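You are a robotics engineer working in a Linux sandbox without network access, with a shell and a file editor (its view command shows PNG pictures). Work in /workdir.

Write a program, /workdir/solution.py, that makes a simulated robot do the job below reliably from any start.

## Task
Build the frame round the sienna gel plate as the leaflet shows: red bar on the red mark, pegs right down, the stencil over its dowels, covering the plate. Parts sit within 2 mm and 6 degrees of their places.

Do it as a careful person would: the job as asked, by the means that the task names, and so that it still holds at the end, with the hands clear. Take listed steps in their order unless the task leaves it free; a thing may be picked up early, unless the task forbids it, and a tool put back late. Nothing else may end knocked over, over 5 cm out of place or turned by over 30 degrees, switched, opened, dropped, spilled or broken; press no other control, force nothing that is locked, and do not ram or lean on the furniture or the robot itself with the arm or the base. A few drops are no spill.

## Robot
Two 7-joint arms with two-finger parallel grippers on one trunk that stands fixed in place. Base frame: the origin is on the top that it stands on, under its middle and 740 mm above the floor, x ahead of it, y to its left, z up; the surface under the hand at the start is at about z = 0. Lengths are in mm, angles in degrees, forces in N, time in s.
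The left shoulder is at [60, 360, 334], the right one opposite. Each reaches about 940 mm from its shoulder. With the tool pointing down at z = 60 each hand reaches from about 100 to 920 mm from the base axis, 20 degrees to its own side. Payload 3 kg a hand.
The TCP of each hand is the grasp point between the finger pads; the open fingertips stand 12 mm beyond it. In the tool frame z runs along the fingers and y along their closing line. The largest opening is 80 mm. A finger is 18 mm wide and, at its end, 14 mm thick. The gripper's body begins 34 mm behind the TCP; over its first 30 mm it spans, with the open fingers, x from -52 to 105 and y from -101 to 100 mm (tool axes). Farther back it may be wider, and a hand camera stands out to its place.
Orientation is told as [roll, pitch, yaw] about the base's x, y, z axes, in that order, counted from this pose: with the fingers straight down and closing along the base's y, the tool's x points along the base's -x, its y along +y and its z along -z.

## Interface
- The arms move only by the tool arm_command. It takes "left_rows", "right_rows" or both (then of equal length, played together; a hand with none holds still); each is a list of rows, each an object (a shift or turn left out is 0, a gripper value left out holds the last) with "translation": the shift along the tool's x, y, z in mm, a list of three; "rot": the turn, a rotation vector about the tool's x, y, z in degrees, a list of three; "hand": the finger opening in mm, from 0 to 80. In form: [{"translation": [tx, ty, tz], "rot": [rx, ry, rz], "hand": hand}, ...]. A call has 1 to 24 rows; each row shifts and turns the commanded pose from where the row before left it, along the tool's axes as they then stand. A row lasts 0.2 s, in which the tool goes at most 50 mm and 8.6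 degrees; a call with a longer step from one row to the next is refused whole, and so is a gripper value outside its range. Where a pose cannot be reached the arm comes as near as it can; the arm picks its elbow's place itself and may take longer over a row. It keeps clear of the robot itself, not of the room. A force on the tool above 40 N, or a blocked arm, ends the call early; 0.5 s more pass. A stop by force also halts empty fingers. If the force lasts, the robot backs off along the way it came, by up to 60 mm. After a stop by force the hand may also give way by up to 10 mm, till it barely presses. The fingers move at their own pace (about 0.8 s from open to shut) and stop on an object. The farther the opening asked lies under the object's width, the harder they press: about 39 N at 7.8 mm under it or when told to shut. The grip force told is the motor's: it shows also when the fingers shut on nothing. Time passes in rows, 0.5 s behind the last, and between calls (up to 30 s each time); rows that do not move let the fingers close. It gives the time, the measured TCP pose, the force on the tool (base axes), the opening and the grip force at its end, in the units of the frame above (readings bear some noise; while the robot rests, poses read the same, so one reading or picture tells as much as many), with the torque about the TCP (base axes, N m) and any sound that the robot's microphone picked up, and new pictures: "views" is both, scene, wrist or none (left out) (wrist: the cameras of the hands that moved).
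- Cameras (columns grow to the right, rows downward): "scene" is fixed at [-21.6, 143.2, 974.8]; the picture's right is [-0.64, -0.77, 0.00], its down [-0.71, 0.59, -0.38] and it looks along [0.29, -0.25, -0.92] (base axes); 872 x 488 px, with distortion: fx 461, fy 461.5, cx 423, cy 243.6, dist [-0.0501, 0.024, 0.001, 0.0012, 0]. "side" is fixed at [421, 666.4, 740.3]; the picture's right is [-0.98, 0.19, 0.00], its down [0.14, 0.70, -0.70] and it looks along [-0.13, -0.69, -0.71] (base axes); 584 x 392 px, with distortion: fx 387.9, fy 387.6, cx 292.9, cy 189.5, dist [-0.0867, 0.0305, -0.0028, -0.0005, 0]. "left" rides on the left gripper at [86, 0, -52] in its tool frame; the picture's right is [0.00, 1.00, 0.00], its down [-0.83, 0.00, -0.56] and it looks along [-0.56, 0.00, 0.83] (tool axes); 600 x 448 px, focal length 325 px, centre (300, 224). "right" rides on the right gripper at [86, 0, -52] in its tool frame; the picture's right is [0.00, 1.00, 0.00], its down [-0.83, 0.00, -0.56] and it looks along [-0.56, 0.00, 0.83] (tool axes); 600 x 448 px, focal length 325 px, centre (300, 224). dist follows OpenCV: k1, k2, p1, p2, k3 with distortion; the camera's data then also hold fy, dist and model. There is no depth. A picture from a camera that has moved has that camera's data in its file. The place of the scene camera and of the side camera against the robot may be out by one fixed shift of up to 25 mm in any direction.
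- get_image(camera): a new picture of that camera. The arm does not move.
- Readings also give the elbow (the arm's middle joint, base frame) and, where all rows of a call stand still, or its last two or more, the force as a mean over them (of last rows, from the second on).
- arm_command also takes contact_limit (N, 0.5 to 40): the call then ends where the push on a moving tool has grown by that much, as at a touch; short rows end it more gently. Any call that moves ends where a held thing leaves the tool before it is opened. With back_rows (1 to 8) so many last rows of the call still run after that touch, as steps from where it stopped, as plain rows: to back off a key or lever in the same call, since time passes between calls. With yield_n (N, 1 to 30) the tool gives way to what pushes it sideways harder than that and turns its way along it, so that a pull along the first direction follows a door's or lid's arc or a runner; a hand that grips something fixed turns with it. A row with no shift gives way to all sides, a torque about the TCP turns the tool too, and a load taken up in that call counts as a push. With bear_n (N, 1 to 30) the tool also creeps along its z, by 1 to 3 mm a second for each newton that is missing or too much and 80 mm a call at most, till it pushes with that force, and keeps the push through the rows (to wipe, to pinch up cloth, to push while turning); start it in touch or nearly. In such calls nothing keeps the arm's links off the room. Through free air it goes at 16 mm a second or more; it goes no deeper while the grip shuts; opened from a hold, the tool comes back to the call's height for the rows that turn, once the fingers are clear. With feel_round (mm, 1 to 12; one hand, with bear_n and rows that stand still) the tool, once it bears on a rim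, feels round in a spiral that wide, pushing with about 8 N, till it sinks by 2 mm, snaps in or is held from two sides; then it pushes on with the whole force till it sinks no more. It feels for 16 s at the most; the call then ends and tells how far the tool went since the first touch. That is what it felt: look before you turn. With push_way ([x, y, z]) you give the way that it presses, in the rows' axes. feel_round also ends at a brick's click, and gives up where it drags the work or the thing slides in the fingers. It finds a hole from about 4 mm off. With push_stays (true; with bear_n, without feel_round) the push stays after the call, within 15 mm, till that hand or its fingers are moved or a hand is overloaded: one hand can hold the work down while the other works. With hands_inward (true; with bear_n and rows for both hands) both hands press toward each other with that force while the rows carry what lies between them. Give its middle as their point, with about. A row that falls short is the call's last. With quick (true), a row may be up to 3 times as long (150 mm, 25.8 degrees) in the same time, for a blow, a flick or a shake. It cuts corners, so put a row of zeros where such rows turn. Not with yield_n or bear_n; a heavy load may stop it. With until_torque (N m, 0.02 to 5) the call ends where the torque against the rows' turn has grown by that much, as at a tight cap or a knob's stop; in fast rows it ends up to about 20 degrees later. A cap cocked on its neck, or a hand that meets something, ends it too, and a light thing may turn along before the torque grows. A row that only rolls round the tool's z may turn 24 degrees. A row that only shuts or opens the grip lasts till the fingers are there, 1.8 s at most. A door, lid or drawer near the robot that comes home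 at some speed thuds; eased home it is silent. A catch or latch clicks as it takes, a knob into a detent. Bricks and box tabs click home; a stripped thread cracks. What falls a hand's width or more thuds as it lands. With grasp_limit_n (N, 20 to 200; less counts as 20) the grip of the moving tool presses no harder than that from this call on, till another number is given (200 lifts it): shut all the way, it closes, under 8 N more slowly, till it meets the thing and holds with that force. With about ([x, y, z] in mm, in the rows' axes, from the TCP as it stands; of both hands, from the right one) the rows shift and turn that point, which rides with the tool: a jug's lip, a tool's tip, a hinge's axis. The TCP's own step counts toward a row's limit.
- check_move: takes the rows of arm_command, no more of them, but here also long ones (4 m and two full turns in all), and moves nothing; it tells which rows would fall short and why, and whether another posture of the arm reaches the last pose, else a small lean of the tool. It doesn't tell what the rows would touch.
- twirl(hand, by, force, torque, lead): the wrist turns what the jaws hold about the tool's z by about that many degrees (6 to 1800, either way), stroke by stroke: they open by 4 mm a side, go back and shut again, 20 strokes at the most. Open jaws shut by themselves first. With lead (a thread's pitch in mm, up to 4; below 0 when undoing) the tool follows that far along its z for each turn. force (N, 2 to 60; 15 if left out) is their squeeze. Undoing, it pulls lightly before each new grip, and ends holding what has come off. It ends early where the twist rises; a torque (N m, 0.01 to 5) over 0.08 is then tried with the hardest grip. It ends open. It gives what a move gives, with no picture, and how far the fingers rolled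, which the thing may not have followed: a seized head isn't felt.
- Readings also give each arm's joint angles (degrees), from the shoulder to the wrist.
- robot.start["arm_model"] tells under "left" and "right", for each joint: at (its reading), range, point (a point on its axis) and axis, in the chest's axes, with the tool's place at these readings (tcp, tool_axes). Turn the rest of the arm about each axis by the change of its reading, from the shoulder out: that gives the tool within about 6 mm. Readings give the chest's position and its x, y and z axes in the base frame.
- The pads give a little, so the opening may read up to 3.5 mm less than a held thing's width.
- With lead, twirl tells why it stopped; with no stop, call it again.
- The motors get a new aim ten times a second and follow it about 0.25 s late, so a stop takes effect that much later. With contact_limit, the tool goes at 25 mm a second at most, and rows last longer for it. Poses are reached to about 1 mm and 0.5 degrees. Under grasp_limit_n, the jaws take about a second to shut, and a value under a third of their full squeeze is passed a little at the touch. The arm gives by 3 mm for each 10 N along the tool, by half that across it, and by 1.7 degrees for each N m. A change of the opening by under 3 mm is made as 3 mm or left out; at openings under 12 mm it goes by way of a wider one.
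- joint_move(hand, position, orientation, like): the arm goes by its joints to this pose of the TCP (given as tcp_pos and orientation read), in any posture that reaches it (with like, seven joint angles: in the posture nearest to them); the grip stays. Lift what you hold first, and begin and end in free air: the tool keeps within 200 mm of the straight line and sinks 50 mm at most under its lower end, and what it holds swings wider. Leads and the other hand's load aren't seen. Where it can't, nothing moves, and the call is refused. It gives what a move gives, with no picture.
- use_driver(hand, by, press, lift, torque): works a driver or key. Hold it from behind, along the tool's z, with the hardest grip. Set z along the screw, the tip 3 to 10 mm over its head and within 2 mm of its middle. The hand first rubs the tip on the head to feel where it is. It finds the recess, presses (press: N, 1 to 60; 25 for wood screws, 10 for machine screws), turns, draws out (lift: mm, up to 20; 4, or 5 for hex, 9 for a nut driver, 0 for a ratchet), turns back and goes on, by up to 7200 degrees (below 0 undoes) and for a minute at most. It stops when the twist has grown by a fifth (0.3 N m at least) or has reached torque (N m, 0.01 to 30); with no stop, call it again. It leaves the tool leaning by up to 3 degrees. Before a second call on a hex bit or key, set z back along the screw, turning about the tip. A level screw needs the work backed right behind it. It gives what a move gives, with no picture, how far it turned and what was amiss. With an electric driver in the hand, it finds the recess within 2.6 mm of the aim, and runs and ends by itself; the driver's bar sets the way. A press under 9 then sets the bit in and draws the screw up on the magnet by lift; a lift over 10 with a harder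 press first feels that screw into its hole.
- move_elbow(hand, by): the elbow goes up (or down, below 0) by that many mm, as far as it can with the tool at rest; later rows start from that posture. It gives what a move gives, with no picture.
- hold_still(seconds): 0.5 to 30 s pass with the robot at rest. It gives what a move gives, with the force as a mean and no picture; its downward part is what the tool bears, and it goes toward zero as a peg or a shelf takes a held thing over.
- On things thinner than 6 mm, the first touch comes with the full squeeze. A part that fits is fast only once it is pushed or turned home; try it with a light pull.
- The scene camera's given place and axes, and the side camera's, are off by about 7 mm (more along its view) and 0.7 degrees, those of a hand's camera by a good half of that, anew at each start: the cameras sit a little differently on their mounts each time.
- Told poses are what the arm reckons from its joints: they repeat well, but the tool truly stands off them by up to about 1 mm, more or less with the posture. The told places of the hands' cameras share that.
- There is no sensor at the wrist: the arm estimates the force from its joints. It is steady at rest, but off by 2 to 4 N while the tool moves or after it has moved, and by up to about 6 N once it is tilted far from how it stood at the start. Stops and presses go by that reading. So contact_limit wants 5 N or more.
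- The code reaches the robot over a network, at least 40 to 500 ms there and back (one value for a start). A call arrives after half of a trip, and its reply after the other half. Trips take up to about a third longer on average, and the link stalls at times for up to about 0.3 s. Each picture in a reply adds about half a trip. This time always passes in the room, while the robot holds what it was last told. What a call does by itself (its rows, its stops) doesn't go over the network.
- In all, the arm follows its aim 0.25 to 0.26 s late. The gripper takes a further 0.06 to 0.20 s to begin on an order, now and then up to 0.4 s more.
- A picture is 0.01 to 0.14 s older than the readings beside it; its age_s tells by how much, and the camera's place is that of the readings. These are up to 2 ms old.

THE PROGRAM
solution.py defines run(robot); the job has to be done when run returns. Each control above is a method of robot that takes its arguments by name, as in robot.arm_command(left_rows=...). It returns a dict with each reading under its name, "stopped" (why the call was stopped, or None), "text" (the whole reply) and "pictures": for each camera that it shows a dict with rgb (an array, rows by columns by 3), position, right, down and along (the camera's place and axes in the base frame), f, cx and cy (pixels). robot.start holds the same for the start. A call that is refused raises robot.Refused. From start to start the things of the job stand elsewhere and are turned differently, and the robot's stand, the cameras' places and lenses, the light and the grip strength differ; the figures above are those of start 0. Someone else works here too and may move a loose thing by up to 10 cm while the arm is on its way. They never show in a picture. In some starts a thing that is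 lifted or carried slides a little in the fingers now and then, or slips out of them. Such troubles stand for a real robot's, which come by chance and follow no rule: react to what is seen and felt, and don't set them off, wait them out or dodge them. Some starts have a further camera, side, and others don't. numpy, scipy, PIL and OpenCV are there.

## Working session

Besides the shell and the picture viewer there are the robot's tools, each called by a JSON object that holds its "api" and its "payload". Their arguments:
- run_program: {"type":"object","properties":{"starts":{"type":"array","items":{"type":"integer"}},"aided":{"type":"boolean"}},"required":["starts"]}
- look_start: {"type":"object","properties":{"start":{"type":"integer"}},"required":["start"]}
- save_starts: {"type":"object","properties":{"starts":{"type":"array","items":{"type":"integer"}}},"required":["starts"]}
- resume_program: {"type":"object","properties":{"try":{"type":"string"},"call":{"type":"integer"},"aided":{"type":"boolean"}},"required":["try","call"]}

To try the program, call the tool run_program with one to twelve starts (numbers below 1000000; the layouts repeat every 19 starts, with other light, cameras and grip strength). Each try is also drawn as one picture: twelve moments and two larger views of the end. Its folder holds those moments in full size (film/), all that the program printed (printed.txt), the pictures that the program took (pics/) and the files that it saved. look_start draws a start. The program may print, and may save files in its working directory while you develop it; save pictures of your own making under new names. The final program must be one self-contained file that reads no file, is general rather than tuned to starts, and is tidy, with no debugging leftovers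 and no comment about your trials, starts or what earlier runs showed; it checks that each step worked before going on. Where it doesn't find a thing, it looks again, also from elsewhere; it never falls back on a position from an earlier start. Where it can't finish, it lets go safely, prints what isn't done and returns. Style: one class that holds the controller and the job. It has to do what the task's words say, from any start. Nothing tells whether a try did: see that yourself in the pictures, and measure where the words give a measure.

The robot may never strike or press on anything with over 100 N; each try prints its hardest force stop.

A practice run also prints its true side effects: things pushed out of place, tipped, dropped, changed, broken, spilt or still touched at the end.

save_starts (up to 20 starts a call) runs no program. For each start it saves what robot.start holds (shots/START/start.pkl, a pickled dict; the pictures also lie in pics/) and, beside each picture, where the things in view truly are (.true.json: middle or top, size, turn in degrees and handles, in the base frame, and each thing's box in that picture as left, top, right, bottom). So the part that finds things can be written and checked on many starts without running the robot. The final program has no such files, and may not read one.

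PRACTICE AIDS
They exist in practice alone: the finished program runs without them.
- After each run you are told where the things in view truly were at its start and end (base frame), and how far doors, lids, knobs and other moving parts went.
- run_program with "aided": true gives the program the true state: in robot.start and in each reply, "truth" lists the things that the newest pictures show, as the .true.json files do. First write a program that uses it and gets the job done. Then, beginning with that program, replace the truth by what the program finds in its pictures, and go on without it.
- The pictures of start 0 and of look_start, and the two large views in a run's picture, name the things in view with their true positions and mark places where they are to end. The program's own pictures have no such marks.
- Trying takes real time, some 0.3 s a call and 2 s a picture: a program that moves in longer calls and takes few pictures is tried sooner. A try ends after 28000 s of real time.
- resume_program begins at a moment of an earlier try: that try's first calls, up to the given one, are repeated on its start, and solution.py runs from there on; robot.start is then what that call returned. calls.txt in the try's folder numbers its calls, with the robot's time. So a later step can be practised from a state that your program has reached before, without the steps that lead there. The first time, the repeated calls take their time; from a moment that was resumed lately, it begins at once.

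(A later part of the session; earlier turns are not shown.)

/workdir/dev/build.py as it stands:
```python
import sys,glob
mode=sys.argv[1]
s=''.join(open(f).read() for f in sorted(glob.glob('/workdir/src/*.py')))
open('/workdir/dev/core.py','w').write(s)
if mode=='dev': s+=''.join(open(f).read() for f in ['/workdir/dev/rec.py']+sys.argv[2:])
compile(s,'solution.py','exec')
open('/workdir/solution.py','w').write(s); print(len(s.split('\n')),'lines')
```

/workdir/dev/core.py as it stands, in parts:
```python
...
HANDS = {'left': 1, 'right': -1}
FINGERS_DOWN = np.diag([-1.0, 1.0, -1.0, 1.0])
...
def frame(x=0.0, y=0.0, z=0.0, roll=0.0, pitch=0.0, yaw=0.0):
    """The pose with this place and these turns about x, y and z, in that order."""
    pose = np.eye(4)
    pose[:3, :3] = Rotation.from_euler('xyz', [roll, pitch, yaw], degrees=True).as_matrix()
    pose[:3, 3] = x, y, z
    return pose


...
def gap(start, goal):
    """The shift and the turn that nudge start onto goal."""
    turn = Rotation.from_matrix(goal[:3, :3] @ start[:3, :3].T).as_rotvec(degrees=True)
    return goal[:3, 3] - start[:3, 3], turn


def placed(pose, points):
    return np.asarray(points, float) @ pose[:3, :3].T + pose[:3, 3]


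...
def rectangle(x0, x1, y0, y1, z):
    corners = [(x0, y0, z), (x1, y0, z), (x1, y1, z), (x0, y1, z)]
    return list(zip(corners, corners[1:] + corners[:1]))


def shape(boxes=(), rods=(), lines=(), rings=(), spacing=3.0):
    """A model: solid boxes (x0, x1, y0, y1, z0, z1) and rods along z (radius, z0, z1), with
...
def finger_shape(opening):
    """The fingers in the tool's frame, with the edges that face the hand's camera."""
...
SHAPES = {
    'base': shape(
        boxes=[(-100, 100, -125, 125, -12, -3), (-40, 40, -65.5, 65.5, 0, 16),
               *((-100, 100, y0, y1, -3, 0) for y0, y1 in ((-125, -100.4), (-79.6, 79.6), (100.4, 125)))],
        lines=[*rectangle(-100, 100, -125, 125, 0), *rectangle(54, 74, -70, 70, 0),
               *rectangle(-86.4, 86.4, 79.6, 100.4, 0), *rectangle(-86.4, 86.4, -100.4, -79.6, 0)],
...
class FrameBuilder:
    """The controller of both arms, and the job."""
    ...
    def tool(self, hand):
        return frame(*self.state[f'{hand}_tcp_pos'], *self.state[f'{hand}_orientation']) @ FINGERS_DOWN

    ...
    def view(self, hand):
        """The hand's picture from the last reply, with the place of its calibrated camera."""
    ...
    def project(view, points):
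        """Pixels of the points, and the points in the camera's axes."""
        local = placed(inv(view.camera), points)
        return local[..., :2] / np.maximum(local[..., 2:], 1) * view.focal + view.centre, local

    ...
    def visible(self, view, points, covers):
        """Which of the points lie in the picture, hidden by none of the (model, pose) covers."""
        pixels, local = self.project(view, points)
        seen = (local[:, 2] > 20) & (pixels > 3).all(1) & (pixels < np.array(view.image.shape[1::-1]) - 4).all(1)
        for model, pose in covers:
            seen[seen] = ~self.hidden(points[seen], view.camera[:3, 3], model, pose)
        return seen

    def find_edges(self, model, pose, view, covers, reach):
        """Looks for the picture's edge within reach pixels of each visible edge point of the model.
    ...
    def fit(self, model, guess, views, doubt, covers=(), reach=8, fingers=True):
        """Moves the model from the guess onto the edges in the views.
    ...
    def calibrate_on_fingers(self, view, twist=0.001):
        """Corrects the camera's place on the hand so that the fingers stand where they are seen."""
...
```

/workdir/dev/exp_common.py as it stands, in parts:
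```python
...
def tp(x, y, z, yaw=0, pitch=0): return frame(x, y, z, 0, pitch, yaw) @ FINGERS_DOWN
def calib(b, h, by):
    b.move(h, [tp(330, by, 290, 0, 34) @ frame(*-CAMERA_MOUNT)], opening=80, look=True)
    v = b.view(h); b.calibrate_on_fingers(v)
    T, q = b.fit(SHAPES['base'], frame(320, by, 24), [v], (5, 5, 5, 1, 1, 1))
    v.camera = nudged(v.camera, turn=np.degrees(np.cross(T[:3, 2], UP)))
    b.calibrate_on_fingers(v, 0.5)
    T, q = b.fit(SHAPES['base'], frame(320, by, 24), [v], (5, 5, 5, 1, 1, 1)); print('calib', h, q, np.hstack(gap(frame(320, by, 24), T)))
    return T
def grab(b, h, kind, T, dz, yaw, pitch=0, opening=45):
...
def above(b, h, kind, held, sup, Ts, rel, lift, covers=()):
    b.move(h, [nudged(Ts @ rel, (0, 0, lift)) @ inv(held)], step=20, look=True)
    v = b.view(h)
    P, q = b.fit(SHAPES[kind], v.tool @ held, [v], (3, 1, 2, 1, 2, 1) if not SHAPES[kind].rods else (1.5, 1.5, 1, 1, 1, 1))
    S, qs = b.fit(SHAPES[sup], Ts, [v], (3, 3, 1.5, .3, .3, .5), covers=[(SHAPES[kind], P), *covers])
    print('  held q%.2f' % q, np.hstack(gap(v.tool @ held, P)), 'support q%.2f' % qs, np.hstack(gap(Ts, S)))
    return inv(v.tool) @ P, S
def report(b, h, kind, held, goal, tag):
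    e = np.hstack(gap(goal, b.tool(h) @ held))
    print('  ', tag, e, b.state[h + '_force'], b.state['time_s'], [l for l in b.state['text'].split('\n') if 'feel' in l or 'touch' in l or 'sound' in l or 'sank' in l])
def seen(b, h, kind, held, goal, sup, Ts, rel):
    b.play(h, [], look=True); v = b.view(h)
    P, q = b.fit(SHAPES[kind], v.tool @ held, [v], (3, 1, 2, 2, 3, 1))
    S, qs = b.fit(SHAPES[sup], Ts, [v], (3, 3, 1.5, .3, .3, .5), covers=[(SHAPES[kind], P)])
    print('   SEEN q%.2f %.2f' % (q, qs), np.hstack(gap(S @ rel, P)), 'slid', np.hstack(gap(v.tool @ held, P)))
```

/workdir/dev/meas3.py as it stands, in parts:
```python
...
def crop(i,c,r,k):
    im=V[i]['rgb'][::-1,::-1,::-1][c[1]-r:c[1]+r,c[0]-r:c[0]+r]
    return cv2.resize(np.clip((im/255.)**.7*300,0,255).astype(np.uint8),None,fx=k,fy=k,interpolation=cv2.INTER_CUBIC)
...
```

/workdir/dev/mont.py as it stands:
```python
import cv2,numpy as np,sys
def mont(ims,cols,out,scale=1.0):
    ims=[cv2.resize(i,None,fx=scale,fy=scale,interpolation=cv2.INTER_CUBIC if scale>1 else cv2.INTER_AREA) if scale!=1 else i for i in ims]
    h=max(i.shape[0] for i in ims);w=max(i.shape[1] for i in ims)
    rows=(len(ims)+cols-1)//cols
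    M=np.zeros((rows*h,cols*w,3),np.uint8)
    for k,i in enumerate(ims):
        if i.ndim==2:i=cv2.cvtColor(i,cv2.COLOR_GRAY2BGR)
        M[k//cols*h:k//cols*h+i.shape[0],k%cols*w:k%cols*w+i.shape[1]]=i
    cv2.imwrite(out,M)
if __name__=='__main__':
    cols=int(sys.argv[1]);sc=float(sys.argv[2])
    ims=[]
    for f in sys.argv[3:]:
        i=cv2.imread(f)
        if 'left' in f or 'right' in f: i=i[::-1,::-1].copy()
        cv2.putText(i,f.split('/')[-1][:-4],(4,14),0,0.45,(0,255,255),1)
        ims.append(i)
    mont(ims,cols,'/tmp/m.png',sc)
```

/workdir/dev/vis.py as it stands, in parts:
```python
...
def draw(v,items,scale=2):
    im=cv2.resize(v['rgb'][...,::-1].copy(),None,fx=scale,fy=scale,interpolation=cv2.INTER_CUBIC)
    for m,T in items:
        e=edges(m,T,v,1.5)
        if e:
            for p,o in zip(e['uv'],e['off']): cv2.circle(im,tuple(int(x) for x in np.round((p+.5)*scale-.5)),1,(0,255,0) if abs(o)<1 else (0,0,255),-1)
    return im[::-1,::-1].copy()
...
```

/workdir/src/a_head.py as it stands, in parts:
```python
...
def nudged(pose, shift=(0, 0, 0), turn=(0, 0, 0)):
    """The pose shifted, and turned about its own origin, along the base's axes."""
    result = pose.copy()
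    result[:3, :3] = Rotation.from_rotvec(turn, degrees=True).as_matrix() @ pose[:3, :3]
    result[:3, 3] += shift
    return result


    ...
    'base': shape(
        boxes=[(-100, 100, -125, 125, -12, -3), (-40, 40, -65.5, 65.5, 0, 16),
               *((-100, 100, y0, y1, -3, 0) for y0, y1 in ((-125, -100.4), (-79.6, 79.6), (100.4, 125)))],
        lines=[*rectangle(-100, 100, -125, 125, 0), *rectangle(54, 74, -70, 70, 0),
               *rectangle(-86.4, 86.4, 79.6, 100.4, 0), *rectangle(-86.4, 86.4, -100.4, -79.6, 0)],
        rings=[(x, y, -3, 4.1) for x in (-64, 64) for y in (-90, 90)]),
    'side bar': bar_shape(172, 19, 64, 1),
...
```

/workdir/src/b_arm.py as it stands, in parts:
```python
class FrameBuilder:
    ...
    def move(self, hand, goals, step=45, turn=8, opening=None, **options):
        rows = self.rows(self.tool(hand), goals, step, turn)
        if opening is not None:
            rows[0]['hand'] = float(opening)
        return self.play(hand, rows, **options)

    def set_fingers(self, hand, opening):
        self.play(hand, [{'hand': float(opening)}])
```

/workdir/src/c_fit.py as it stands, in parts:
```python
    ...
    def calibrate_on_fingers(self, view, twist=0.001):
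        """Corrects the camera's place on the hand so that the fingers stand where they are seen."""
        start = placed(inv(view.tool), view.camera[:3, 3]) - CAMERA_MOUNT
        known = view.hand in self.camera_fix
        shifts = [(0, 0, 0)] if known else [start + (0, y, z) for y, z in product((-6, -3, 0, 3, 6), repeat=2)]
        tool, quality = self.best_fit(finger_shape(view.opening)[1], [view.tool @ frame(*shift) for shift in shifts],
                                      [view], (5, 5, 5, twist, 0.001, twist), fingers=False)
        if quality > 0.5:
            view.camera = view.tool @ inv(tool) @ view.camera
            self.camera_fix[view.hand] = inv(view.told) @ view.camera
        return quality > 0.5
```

```bash
cd /workdir && cat > dev/draw.py <<'E'
import cv2, numpy as np
from core import *
def overlay(b, v, items, scale=2, crop=None, gamma=1.0, fingers=True):
    im = np.clip(v.image,0,255)
    im = (255*(im/255)**gamma).astype(np.uint8)[..., ::-1]
    im = cv2.resize(np.ascontiguousarray(im), None, fx=scale, fy=scale, interpolation=cv2.INTER_CUBIC)
    for k,(m, T) in enumerate(items):
        P = placed(T, m.points)
        cov = [(m,T)]+[it for it in items if it[0] is not m or it[1] is not T]
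        if fingers: cov.append((finger_shape(v.opening)[0], v.tool))
        s = b.visible(v, P, cov)
        for p in b.project(v, P[s])[0]:
            cv2.circle(im, tuple(int(x) for x in np.round((p + .5) * scale - .5)), 1, [(0,255,0),(0,255,255),(255,0,255),(255,255,0)][k%4], -1)
    im = im[::-1, ::-1].copy()
    if crop: im = im[crop[1]*scale:crop[3]*scale, crop[0]*scale:crop[2]*scale]
    return im
E
cat > /tmp/a.py <<'E'
import sys; sys.path.insert(0,'dev')
from core import *
from draw import overlay
from mont import mont
import pickle
np.set_printoptions(precision=2,suppress=True,linewidth=150)
L=pickle.load(open('runs/009_start0/log.pkl','rb'))
class R: start=L[0][2]
b=FrameBuilder(R)
b.state=L[4][2]; v=b.view('right'); b.calibrate_on_fingers(v)
ims=[overlay(b,v,[(finger_shape(v.opening)[1],v.tool)],3,(0,0,600,130),fingers=False)]
b.state=L[3][2]; v=b.view('right')
ims.append(overlay(b,v,[(finger_shape(v.opening)[1],v.tool)],3,(0,0,600,130),fingers=False))
print(b.fit(finger_shape(v.opening)[1],v.tool,[v],(5,5,5,.001,.001,.001),fingers=False,reach=3))
T,q=b.fit(SHAPES['base'],frame(320,8,24),[v],(5,5,5,1,1,1)); print(q,np.hstack(gap(frame(320,8,24),T)))
b.camera_fix={}; v=b.view('right'); b.calibrate_on_fingers(v)
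ims.append(overlay(b,v,[(finger_shape(v.opening)[1],v.tool)],3,(0,0,600,130),fingers=False))
print(b.fit(finger_shape(v.opening)[1],v.tool,[v],(5,5,5,.001,.001,.001),fingers=False,reach=3)[1])
mont(ims,1,'/tmp/m.png')
E
python /tmp/a.py
```

```text
(array([[ -0.82,   0.01,  -0.57, 371.87],
       [  0.01,   1.  ,   0.  ,   8.2 ],
       [  0.57,   0.  ,  -0.82, 198.76],
       [  0.  ,   0.  ,   0.  ,   1.  ]]), 0.8514853542782721)
0.8854345107031775 [ 0.41  0.26 -0.93 -0.03 -0.32 -0.14]
0.6728197788446714
```

View /tmp/m.png

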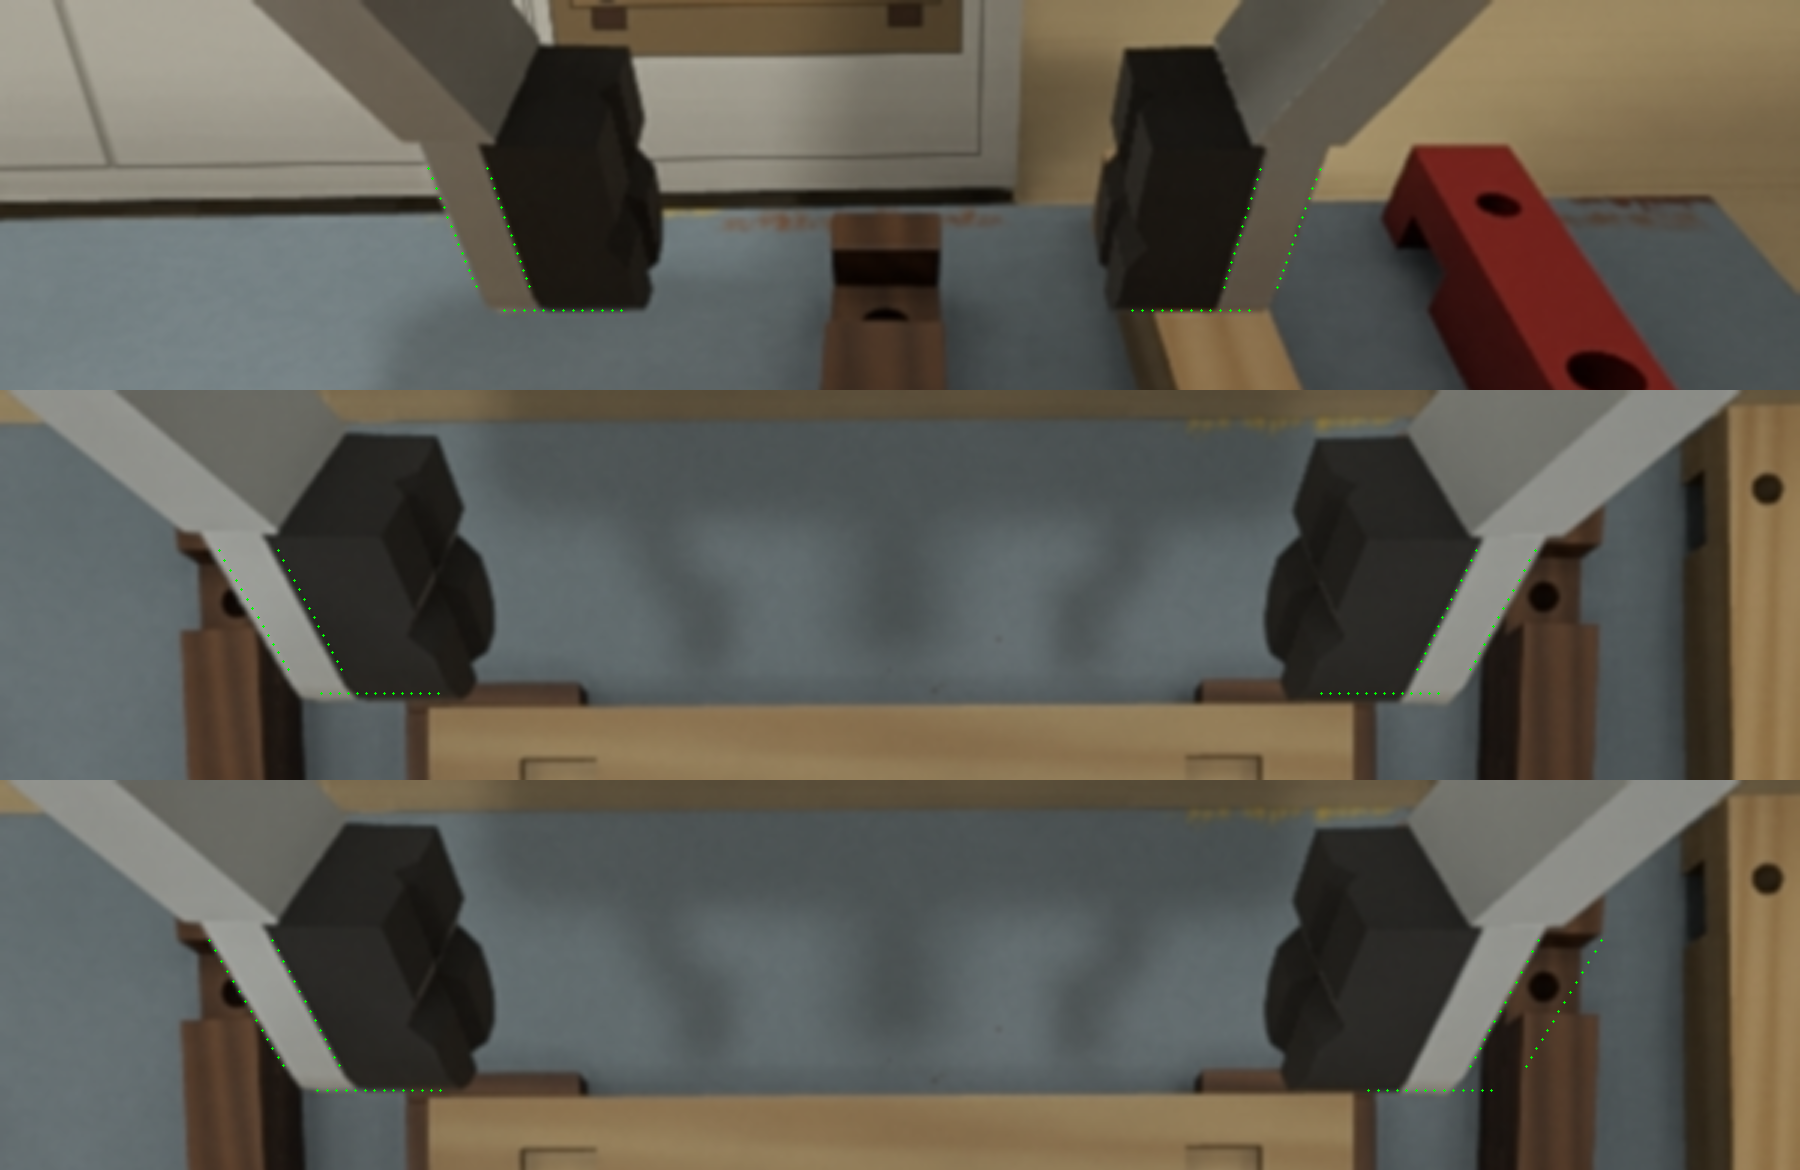

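```bash
cd /workdir
cat > /tmp/a.py <<'E'
import sys; sys.path.insert(0,'dev')
from core import *
from draw import overlay
from mont import mont
import pickle
np.set_printoptions(precision=2,suppress=True,linewidth=150)
L=pickle.load(open('runs/009_start0/log.pkl','rb'))
class R: start=L[0][2]
b=FrameBuilder(R)
b.state=L[4][2]; v=b.view('right'); b.calibrate_on_fingers(v)
ims=[]
for i in (10,15,18,3):
    b.state=L[i][2]; v=b.view('right')
    bar=v.tool@frame(0,0,3.6)@FINGERS_DOWN
    P,q=b.fit(SHAPES['side bar'],bar,[v],(3,1,2,1,2,1))
    T,q2=b.fit(SHAPES['base'],frame(320,8,24),[v],(3,3,1,.3,.3,.5),covers=[(SHAPES['side bar'],P)] if i>5 else []); print(q,q2,np.hstack(gap(frame(320,8,24),T)),np.hstack(gap(bar,P)))
    tray=shape(lines=[*rectangle(-40,40,-65.5,65.5,0),*rectangle(-40,40,-65.5,65.5,8),*rectangle(-38,38,-63.5,63.5,16)])
    ims.append(overlay(b,v,[(SHAPES['side bar'],P),(SHAPES['base'],T)][i<5:],2,gamma=.6))
    for p in b.project(v,placed(T,tray.points))[0]:
        cv2.circle(ims[-1],(int(1200-(p[0]+.5)*2),int(896-(p[1]+.5)*2)),1,(255,0,255),-1)
mont(ims,2,'/tmp/m.png',0.8)
E
python /tmp/a.py
```

```text
0.5354509251024381 0.9264590648810958 [-0.05  0.34 -0.24  0.11 -0.1  -0.04] [-2.13  0.28 -0.25  0.59 -0.32 -0.32]
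0.5310022469093146 0.9339850710433595 [ 0.    0.44 -0.02  0.   -0.   -0.01] [-1.92 -0.02 -0.09  0.44 -0.45 -0.37]
0.5700669600690872 0.9291779778707129 [ 0.    0.87 -0.05  0.01 -0.01 -0.03] [-2.09  0.21 -0.52  0.34 -0.37 -0.19]
0.10683972070465529 0.8852651027412919 [ 0.43  0.25 -0.93 -0.03 -0.28 -0.14] [ 0.9   0.14 -0.82 -0.08 -0.09 -0.24]
```

View /tmp/m.png

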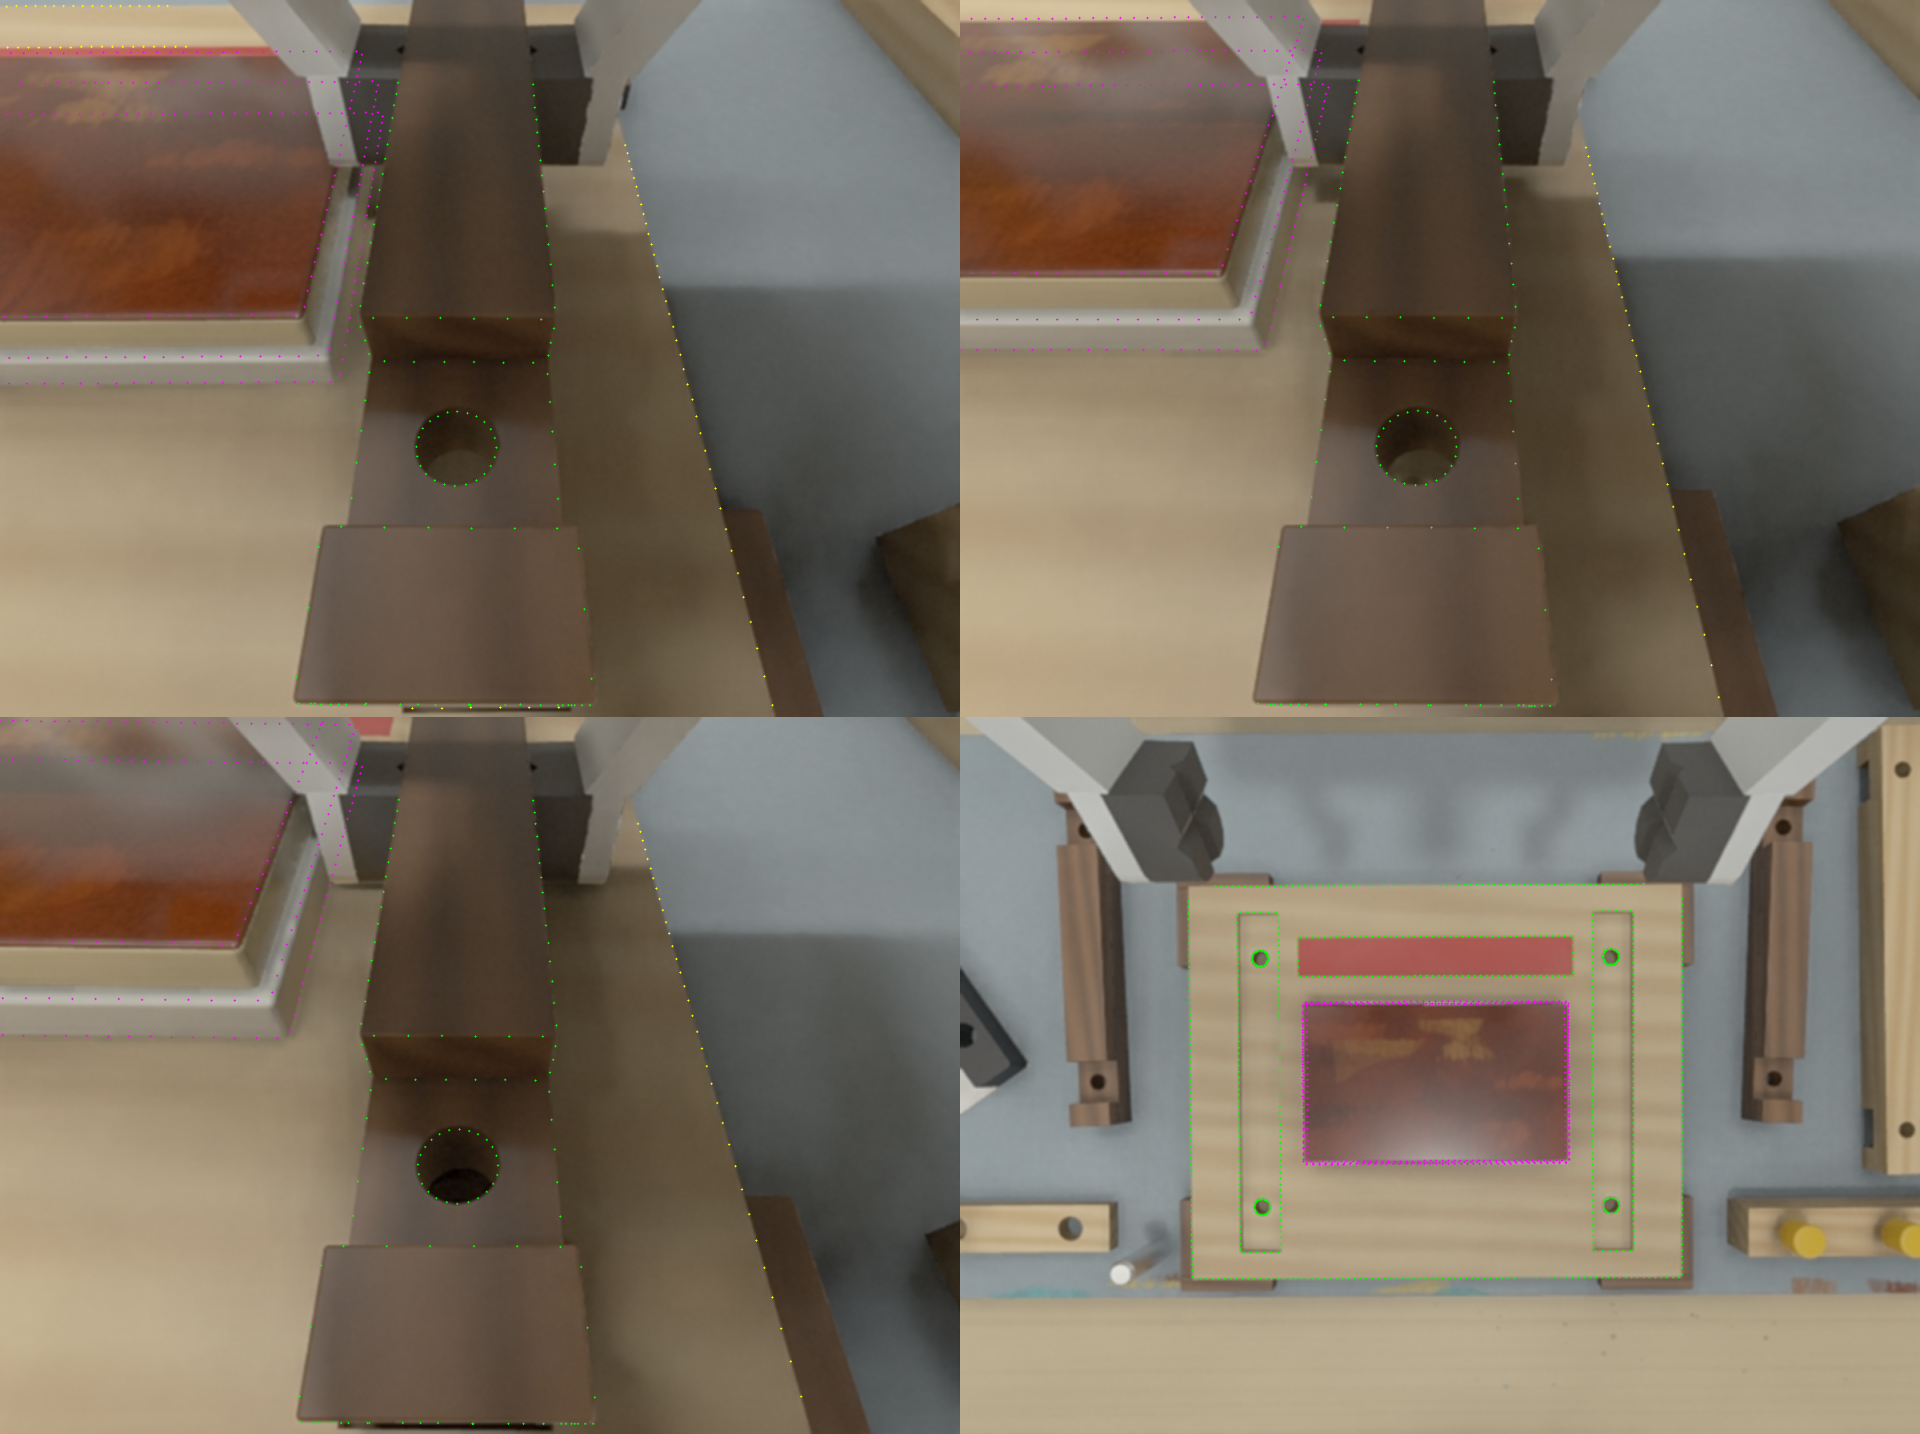

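```bash
cd /workdir && cat > /tmp/a.py <<'E'
import sys; sys.path.insert(0,'dev')
from core import *
import pickle
np.set_printoptions(precision=2,suppress=True,linewidth=150)
L=pickle.load(open('runs/008_start16/log.pkl','rb'))
print([(t,list(r.get('pictures',{})),r.get('right_grip_width'),r.get('left_grip_width')) for t,r in L])
class R: start=L[0][1]
b=FrameBuilder(R)
for t,r in L:
  for h in r.get('pictures',{}):
    if h not in HANDS or h+'_tcp_pos' not in r: continue
    b.state=r; v=b.view(h)
    T,q=b.fit(SHAPES['base'],frame(320,-142,24),[v],(8,8,8,1,1,1),reach=16)
    if q<0.7: continue
    out=[]
    for hx,hy,z in ((38,63.5,16),(40,65.5,0)):
      for ln,n in zip(rectangle(-hx,hx,-hy,hy,z),((0,-1),(1,0),(0,1),(-1,0))):
        m=shape(boxes=[(-40,40,-65.5,65.5,0,8),(-38,38,-63.5,63.5,8,16)],lines=[ln])
        e=b.find_edges(m,T,v,[(finger_shape(v.opening)[0],v.tool)],3)
        if len(e)>8: out.append('%5.2f(%2.0f)'%(np.median(e[:,0]/(e[:,2:4]@np.array(n))),np.median(e[:,1])))
        else: out.append('    -    ')
    print(t,h,'%.2f'%q,v.camera[:3,3].round(),*out)
E
python /tmp/a.py
```

```text
[('cal', ['left'], 80.1, 79.9), ('cal', ['left'], 80.1, 79.9), ('cal', ['left'], 80.1, 79.9), ('cal', ['left'], 80.1, 79.9), ('cal', ['left'], 80.1, 79.9), ('cal', ['left'], 80.1, 79.9), ('cal', ['left'], 80.1, 79.9), ('cal', ['left'], 80.1, 79.9), ('w', ['left'], 80.1, 39.8), ('w', ['left'], 80.1, 19.8), ('w', ['left'], 80.1, 0.0), ('w', ['left'], 80.1, 80.1), ('cal', ['right'], 80.1, 80.1), ('cal', ['right'], 80.1, 80.1), ('cal', ['right'], 80.1, 80.1), ('cal', ['right'], 80.1, 80.1), ('cal', ['right'], 80.1, 80.1), ('cal', ['right'], 80.1, 80.1), ('cal', ['right'], 80.1, 80.1), ('cal', ['right'], 80.1, 80.1), ('w', ['right'], 40.0, 80.1), ('w', ['right'], 20.0, 80.1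), ('w', ['right'], 0.0, 80.1), ('w', ['right'], 80.1, 80.1)]
cal left 0.87 [ 329. -143.  274.] -0.94(60)  0.14(55) -0.64(71) -0.88(46)     -         -         -         -    
cal left 0.85 [ 240. -144.  225.] -0.38(52) -0.86(79) -0.33(50)  0.27(49)     -         -         -     -1.15(31)
cal left 0.88 [ 319. -132.  254.] -0.59(48) -0.67(38) -0.71(65) -0.63(44)     -         -         -         -    
cal left 0.85 [ 330. -129.  224.] -0.55(40) -0.56(60) -0.48(73) -0.42(59)     -         -         -         -    
cal left 0.90 [330. -26. 233.] -1.35(91) -0.71(83)  0.32(59) -0.70(61)     -         -     -1.98(59)     -    
cal left 0.87 [ 356. -118.  252.] -0.74(58) -0.50(100) -0.84(77) -0.60(51)     -         -         -         -    
cal left 0.87 [ 317. -151.  242.] -0.52(56) -0.55(52) -0.61(59) -0.70(52)     -         -         -         -    
cal left 0.85 [ 329. -144.  344.] -0.91(56) -0.85(64) -1.06(76) -0.82(45)     -         -         -         -    
w left 0.85 [ 329. -144.  344.] -0.85(58) -0.86(65) -1.05(78) -0.80(41)     -         -         -         -    
w left 0.85 [ 329. -144.  344.] -0.86(56) -0.93(66) -1.06(77) -0.82(44)     -         -         -         -    
w left 0.85 [ 329. -144.  344.] -0.87(58) -0.88(67) -1.09(81) -0.77(43)     -         -         -         -    
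w left 0.86 [ 329. -144.  344.] -0.93(59) -0.85(67) -1.06(80) -0.81(42)     -         -         -         -    
cal right 0.92 [ 328. -143.  275.] -0.41(80)  0.12(68) -0.33(86) -0.54(48)     -         -         -         -    
cal right 0.91 [ 239. -143.  226.] -0.16(59) -0.67(103) -0.25(69)  0.22(57)     -         -         -     -0.66(32)
cal right 0.92 [ 316. -156.  254.] -0.54(76) -0.36(67) -0.53(81) -0.54(56)     -         -         -         -    
cal right 0.92 [ 328. -157.  225.] -0.34(92) -0.41(95) -0.48(54) -0.12(55)     -         -         -         -    
cal right 0.93 [ 328. -261.  234.]  0.04(68) -0.49(111) -0.93(123) -0.29(60) -0.09( 9)     -         -         -    
cal right 0.93 [ 354. -169.  252.] -0.67(111) -0.23(150) -0.53(91) -0.46(63)     -         -         -         -    
cal right 0.92 [ 314. -135.  244.] -0.46(74) -0.45(59) -0.45(94) -0.47(78)     -         -         -         -    
cal right 0.90 [ 328. -143.  345.] -0.68(85) -0.59(92) -0.74(92) -0.69(52)     -         -         -         -    
w right 0.90 [ 328. -143.  345.] -0.68(81) -0.54(86) -0.75(88) -0.65(52)     -         -         -         -    
w right 0.90 [ 328. -143.  345.] -0.66(77) -0.56(86) -0.74(83) -0.73(50)     -         -         -         -    
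w right 0.90 [ 328. -143.  345.] -0.65(84) -0.56(90) -0.81(89) -0.75(51)     -         -         -         -    
w right 0.91 [ 328. -143.  345.] -0.62(85) -0.58(99) -0.71(91) -0.74(58)     -         -         -         -    
```

```bash
cd /workdir && python - <<'E'
import re
s=open('src/a_head.py').read()
s=s.replace("""        boxes=[(-100, 100, -125, 125, -12, -3), (-40, 40, -65.5, 65.5, 0, 16),
""","""        boxes=[(-100, 100, -125, 125, -12, -3), (-40, 40, -65.5, 65.5, 0, 8), (-38, 38, -63.5, 63.5, 8, 15.5),
""").replace("""        lines=[*rectangle(-100, 100, -125, 125, 0), *rectangle(54, 74, -70, 70, 0),
""","""        lines=[*rectangle(-100, 100, -125, 125, 0), *rectangle(54, 74, -70, 70, 0),
               *rectangle(-37.7, 37.7, -63.2, 63.2, 16),
""")
open('src/a_head.py','w').write(s)
s=open('src/c_fit.py').read()
s=s.replace("[start + (0, y, z) for y, z in product((-6, -3, 0, 3, 6), repeat=2)]","[start + shift for shift in product((-4, 0, 4), repeat=3)]")
open('src/c_fit.py','w').write(s)
s=open('dev/exp_common.py').read()
s=s.replace("opening=80, look=True","opening=40, look=True")
open('dev/exp_common.py','w').write(s)
E
cat > dev/exp2.py <<'E'

def tilt_in(b, h, held, goal, corner, signs, pitch, roll, inset, over, start=7):
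    e, s = signs
    def at(dx, dy, dz, tp_, tr):
        return goal @ frame(*(np.array(corner) + [dx, dy, dz]), -s * roll * tr, e * pitch * tp_) @ frame(*-np.array(corner)) @ inv(held)
    ix, iy = inset; ox, oy = over
    b.move(h, [at(ix, iy, start, 1, 1)], step=5, turn=2)
    b.move(h, [at(ix, iy, start - 7.5, 1, 1), at(ox, iy, start - 7.5, 1, 1), at(ox, iy, start - 8, 0, 1),
               at(ox / 3, oy, start - 8, 0, 1), at(0, oy, start - 9, 0, 0), at(0, 0, start - 9, 0, 0)], step=1.5, turn=1)
def dev_main(robot):
    b = FrameBuilder(robot); h = 'right'; by = 8
    b.move('left', [tp(400, 540, 300, 30)]); b.move(h, [tp(430, -250, 300)])
    B = calib(b, h, by)
    held = grab(b, h, 'side bar', frame(385, -167, 21.5, yaw=-2), 14.5, -2)
    rel = frame(0, -90, 6.5); rng = np.random.default_rng(0)
    b.move(h, [nudged(B @ rel, (0, 0, 45)) @ inv(held)], step=25)
    for k in range(14):
        held, B = above(b, h, 'side bar', held, 'base', B, rel, 16)
        goal = B @ rel; off = rng.normal(size=3) * [.5, .5, .2] * (k < 13); print(k, 'off', off)
        aim = goal @ frame(*off[:2], 0, yaw=off[2])
        tilt_in(b, h, held, aim, (86, -10, -9.5), (1, -1), 3, 5, (-2, 1.5), (2, -2)); report(b, h, 'side bar', held, goal, 'tilt')
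        seen(b, h, 'side bar', held, goal, 'base', B, rel)
        if k < 13: b.move(h, [nudged(b.tool(h), (0, 0, 20))], step=5)
    b.set_fingers(h, 23.5); report(b, h, 'side bar', held, goal, 'open')
    b.move(h, [nudged(b.tool(h), (0, 0, 60))], step=8, look=True)
    P, q = b.fit(SHAPES['side bar'], goal, [b.view(h)], (2, 2, 2, 2, 2, 1)); print('after', q, np.hstack(gap(goal, P)))
E
python dev/build.py dev dev/exp_common.py dev/exp2.py
```

```text
391 lines
```

{"api": "run_program", "payload": {"starts": [0], "aided": true}}

```text
start 0: the program ran to its end; ended at 172 s after 81 calls; force stops 1, the hardest at 40 N; side effects: none; picture: runs/010_start0/film.png
truly, at the start (base frame, mm): dark side bar middle [385.0, 183.0, 22.0], turned -88.0 degrees; dark side bar middle [385.0, -167.0, 22.0], turned -92.0 degrees; pale front bar middle [385.0, -227.0, 20.0], turned 1.0 degrees; red back bar middle [385.0, -287.0, 20.0], turned -1.0 degrees; yellow peg middle [245.0, -167.0, 30.0], turned -90.0 degrees; yellow peg middle [245.0, -217.0, 30.0], turned -90.0 degrees; yellow peg middle [245.0, -267.0, 30.0], turned -90.0 degrees; yellow peg middle [245.0, -317.0, 30.0], turned -90.0 degrees; register dowel middle [232.0, 155.0, 30.0], turned 81.0 degrees; register dowel middle [245.0, 258.0, 30.0], turned -90.0 degrees; framed pebble stencil middle [351.0, 309.0, 19.0], turned -145.0 degrees; frame leaflet middle [620.0, 8.0, 133.0], turned -90.0 degrees; frame project board middle [355.0, 8.0, 16.0], turned -90.0 degrees; gel plate base middle [320.0, 8.0, 26.0], turned -90.0 degrees; teal t-shirt middle [329.0, -496.0, 32.0], its own corners (two of the hem, then the upper outer ends) [[241.0, -504.0, 2.0], [314.0, -491.0, 1.0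], [374.0, -594.0, 1.0], [270.0, -420.0, 1.0]], the middle of its top edge [416.0, -519.0, 2.0], 21% lying open
truly, at the end (base frame, mm): dark side bar middle [386.0, 183.0, 22.0], turned -88.0 degrees; dark side bar middle [325.0, -85.0, 34.0], turned -88.0 degrees; pale front bar middle [387.0, -227.0, 20.0], turned 1.0 degrees; red back bar middle [387.0, -287.0, 20.0], turned -1.0 degrees; yellow peg middle [247.0, -167.0, 30.0], turned -90.0 degrees; yellow peg middle [247.0, -217.0, 30.0], turned -90.0 degrees; yellow peg middle [247.0, -267.0, 30.0], turned -90.0 degrees; yellow peg middle [247.0, -317.0, 30.0], turned -90.0 degrees; register dowel middle [233.0, 155.0, 30.0], turned 81.0 degrees; register dowel middle [246.0, 258.0, 30.0], turned -90.0 degrees; framed pebble stencil middle [352.0, 308.0, 19.0], turned -145.0 degrees; gel plate base middle [322.0, 8.0, 26.0], turned -90.0 degrees; frame project board middle [356.0, 8.0, 16.0], turned -90.0 degrees; spotted cloth middle [332.0, 521.0, 15.0], its own corners [[468.0, 591.0, 1.0], [253.0, 601.0, 1.0], [205.0, 443.0, 1.0], [448.0, 453.0, 2.0]], 38% lying open; frame leaflet middle [620.0, 8.0, 133.0], turned -90.0 degrees; teal t-shirt middle [329.0, -496.0, 32.0], its own corners (two of the hem, then the upper outer ends) [[241.0, -504.0, 2.0], [314.0, -491.0, 1.0], [374.0, -594.0, 1.0], [270.0, -420.0, 1.0]], the middle of its top edge [416.0, -519.0, 2.0], 21% lying open
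support q0.69 [ 0.14  0.08 -0.25 -0.06 -0.02  0.02]
6 off [ 0.21  0.52 -0.03]
   tilt [-0.17  1.44  3.79  0.46  0.29 -0.25] [-7.6, 0.6, 15.6] 90.3 []
   SEEN q0.33 0.51 [-0.23  2.21  3.63  0.12  0.96 -0.36] slid [-1.48  0.32 -0.12 -0.35  0.7   0.04]
  held q0.30 [-1.1   0.18 -0.55 -0.06  0.78  0.14] support q0.67 [-0.06  0.12  0.57  0.21 -0.28  0.16]
7 off [ 0.68 -0.33  0.07]
   tilt [ 3.05  0.08  5.37  0.82 -0.14  0.16] [0.6, -4.7, 23.4] 101.3 []
   SEEN q0.33 0.73 [2.75 0.66 6.8  1.22 1.22 0.4 ] slid [ 0.05 -0.07  1.35  0.37  1.33  0.35]
  held q0.29 [ 0.33  0.09  1.15  0.06  0.14 -0.07] support q0.69 [ 0.28 -0.18  0.4   0.03 -0.15  0.06]
8 off [ 0.45  0.05 -0.15]
   tilt [-0.8   1.73  3.47  0.45  0.64 -0.28] [-5.2, 2.0, 14.2] 112.2 []
   SEEN q0.34 0.65 [-1.18  2.37  3.59  0.07  1.28 -0.69] slid [-0.73  0.03  0.09 -0.38  0.68 -0.25]
  held q0.29 [-0.87  0.37 -0.91 -0.07  0.72 -0.26] support q0.63 [ 0.04 -0.13 -0.38 -0.05 -0.03  0.05]
9 off [-0.46 -0.23  0.04]
   tilt [-1.76  1.01  5.36  0.35  0.49 -0.19] [-6.7, 0.0, 29.4] 123.2 []
   SEEN q0.28 0.77 [-1.06  1.3   6.12  0.48  1.47  0.24] slid [ 0.53 -0.11  0.81  0.05  1.01  0.5 ]
  held q0.30 [ 0.78  0.05  0.68 -0.03  0.38  0.36] support q0.65 [ 0.62  0.01 -0.06 -0.   -0.06 -0.05]
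10 off [-0.5  -0.1  -0.03]
   tilt [-0.78  1.7   3.77  1.04  0.34 -0.33] [-4.3, 0.0, 16.7] 133.9 []
   SEEN q0.31 0.64 [-0.54  2.26  3.47  1.21  1.49 -0.86] slid [-0.51 -0.41 -0.17  0.12  1.17 -0.33]
  held q0.30 [-0.54 -0.4  -0.41  0.06  0.46 -0.5 ] support q0.63 [-0.12 -0.58  0.17 -0.06 -0.02  0.06]
11 off [0.27 0.11 0.07]
   tilt [-0.87  0.65  5.41  0.58  0.02  0.07] [-3.8, -1.1, 26.5] 144.8 []
   SEEN q0.28 0.70 [-0.14  0.57  6.85  0.85 -0.02  0.1 ] slid [ 0.19 -0.09  1.37  0.24 -0.04  0.1 ]
  held q0.32 [-0.63 -0.18  1.11  0.    0.51  0.41] support q0.64 [ 0.53  0.28 -0.25 -0.04 -0.07 -0.02]
12 off [-0.33 -0.06  0.16]
   tilt [-0.98  1.36  2.71  0.53  0.39 -0.41] [-2.3, -0.4, 16.5] 155.8 []
   SEEN q0.35 0.64 [-0.38  2.11  3.34 -0.03  1.58 -0.95] slid [-0.18 -0.07  0.97 -0.58  1.23 -0.24]
  held q0.33 [-1.1   0.22  0.59 -0.21  0.5  -0.38] support q0.67 [-0.02  0.03  0.11 -0.03 -0.03  0.12]
13 off [ 0. -0.  0.]
   tilt [ 1.19  0.02  5.42  0.29 -0.47 -0.11] [0.8, -5.9, 23.3] 166.5 []
   SEEN q0.32 0.76 [ 0.46 -0.04  6.74 -0.65  1.01  0.35] slid [-1.03 -0.5   1.62 -0.97  1.54  0.57]
   open [ 1.09  0.2   5.32  0.19 -0.47 -0.12] [0.7, -1.7, -1.3] 169.4 []
after 0.27122396375434765 [-1.58 -0.61  2.67  0.16  1.06  0.12]
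cpu 2 s
```

```bash
cd /workdir && head -32 runs/010_start0/printed.txt | cut -c1-220; ls runs/010_start0/pics | grep png | tr '\n' ' '; python dev/mont.py 3 1 $(ls runs/010_start0/pics/0*_right.png | sed -n '2,7p') $(ls runs/010_start0/pics/0*_right.png | tail -3)
```

```text
calib right 0.8797630450032484 [ 2.52 -2.59 -7.32 -0.03 -0.    0.01]
see side bar 0.40 [-0.22 -2.44 -0.54  0.31 -0.84 -0.01]
grip 19.1 38.9
  held q0.14 [ 0.42 -1.5   1.1   0.25  0.51 -0.36] support q0.63 [ 0.36 -1.08  0.64  0.59 -0.46  0.24]
0 off [ 0.06 -0.07  0.13]
   tilt [1.77 1.38 7.71 0.53 0.15 0.19] [0.2, -3.9, 26.7] 26.9 []
   SEEN q0.33 0.67 [ 3.34  0.51  6.39  0.54  0.38 -0.28] slid [ 0.19 -1.3  -1.37  0.    0.24 -0.33]
  held q0.34 [ 0.42 -1.13 -2.16 -0.05  0.43 -0.14] support q0.68 [-0.28 -0.1   0.19  0.29 -0.24  0.18]
1 off [ 0.05 -0.27  0.07]
   tilt [-0.91  1.31  2.6   0.2   0.12 -0.02] [-3.7, 3.5, 9.3] 37.6 []
   SEEN q0.36 0.65 [ 0.74  1.66  3.02  0.45  0.65 -0.41] slid [-0.12 -0.21  1.13  0.16  0.69 -0.28]
  held q0.37 [-0.1  -0.12  0.46  0.02  0.32 -0.32] support q0.70 [ 0.24 -0.36  0.53  0.03 -0.1   0.04]
2 off [ 0.65  0.47 -0.14]
   [stop] stopped in row 12 (right hand): the force on the tool passed its limit at 40 N (the readings are from after th
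   tilt [-1.14  1.48  4.73  4.97  1.92 -0.05] [0.4, 0.3, -2.2] 46.4 []
   SEEN q0.30 0.54 [-1.94  1.32  5.25  4.74  0.93 -0.4 ] slid [-0.93 -0.06 -0.02  0.09 -1.29 -0.33]
  held q0.34 [-0.71 -0.11 -0.47  0.09 -0.95 -0.14] support q0.64 [-0.08  0.05  0.29  0.06 -0.1   0.  ]
3 off [-0.63 -0.31  0.01]
   tilt [-0.95  0.92  2.21  0.31  0.2  -0.32] [-5.3, 2.6, 8.3] 57.5 []
   SEEN q0.29 0.64 [-0.74  1.6   3.13 -0.08  0.93 -0.55] slid [-0.2   0.03  0.85 -0.29  0.65 -0.09]
  held q0.33 [ 0.31  0.21  0.24 -0.05  0.46 -0.08] support q0.69 [ 0.86 -0.17 -0.7  -0.13  0.05  0.  ]
4 off [-1.16 -0.11 -0.25]
   tilt [-1.22  1.24  2.66  0.19  0.21 -0.61] [0.0, 1.3, 8.3] 68.3 []
   SEEN q0.30 0.52 [-0.57  1.65  3.12 -0.04  0.9  -0.57] slid [-0.39 -0.33  0.7  -0.12  0.58  0.28]
  held q0.32 [ 0.08 -0.13  0.38 -0.06  0.15  0.15] support q0.67 [ 0.25 -0.43  0.27  0.06 -0.25  0.08]
5 off [-0.37 -0.27 -0.06]
   tilt [-1.19  1.34  3.06  0.1  -0.2  -0.54] [-0.9, 0.9, 10.3] 79.4 []
   SEEN q0.35 0.69 [-0.54  1.7   3.01 -0.24  1.2  -0.61] slid [-0.09 -0.    0.34 -0.22  1.45  0.08]
  held q0.32 [ 0.1  -0.08  0.6  -0.    0.36 -0.19] support q0.69 [ 0.14  0.08 -0.25 -0.06 -0.02  0.02]
6 off [ 0.21  0.52 -0.03]
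   tilt [-0.17  1.44  3.79  0.46  0.29 -0.25] [-7.6, 0.6, 15.6] 90.3 []
   SEEN q0.33 0.51 [-0.23  2.21  3.63  0.12  0.96 -0.36] slid [-1.48  0.32 -0.12 -0.35  0.7   0.04]
000_left.png 000_right.png 000_scene.png 000_side.png 003_right.png 005_right.png 012_right.png 018_right.png 020_right.png 025_right.png 027_right.png 031_right.png 034_right.png 038_right.png 040_right.png 045_right.png 047_right.png 052_right.png 054_right.png 059_right.png 061_right.png 066_right.png 068_right.png 072_right.png 075_right.png 079_right.png 081_right.png 085_right.png 087_right.png 091_right.png 093_right.png 097_right.png 099_right.png 103_right.png 105_right.png 
```

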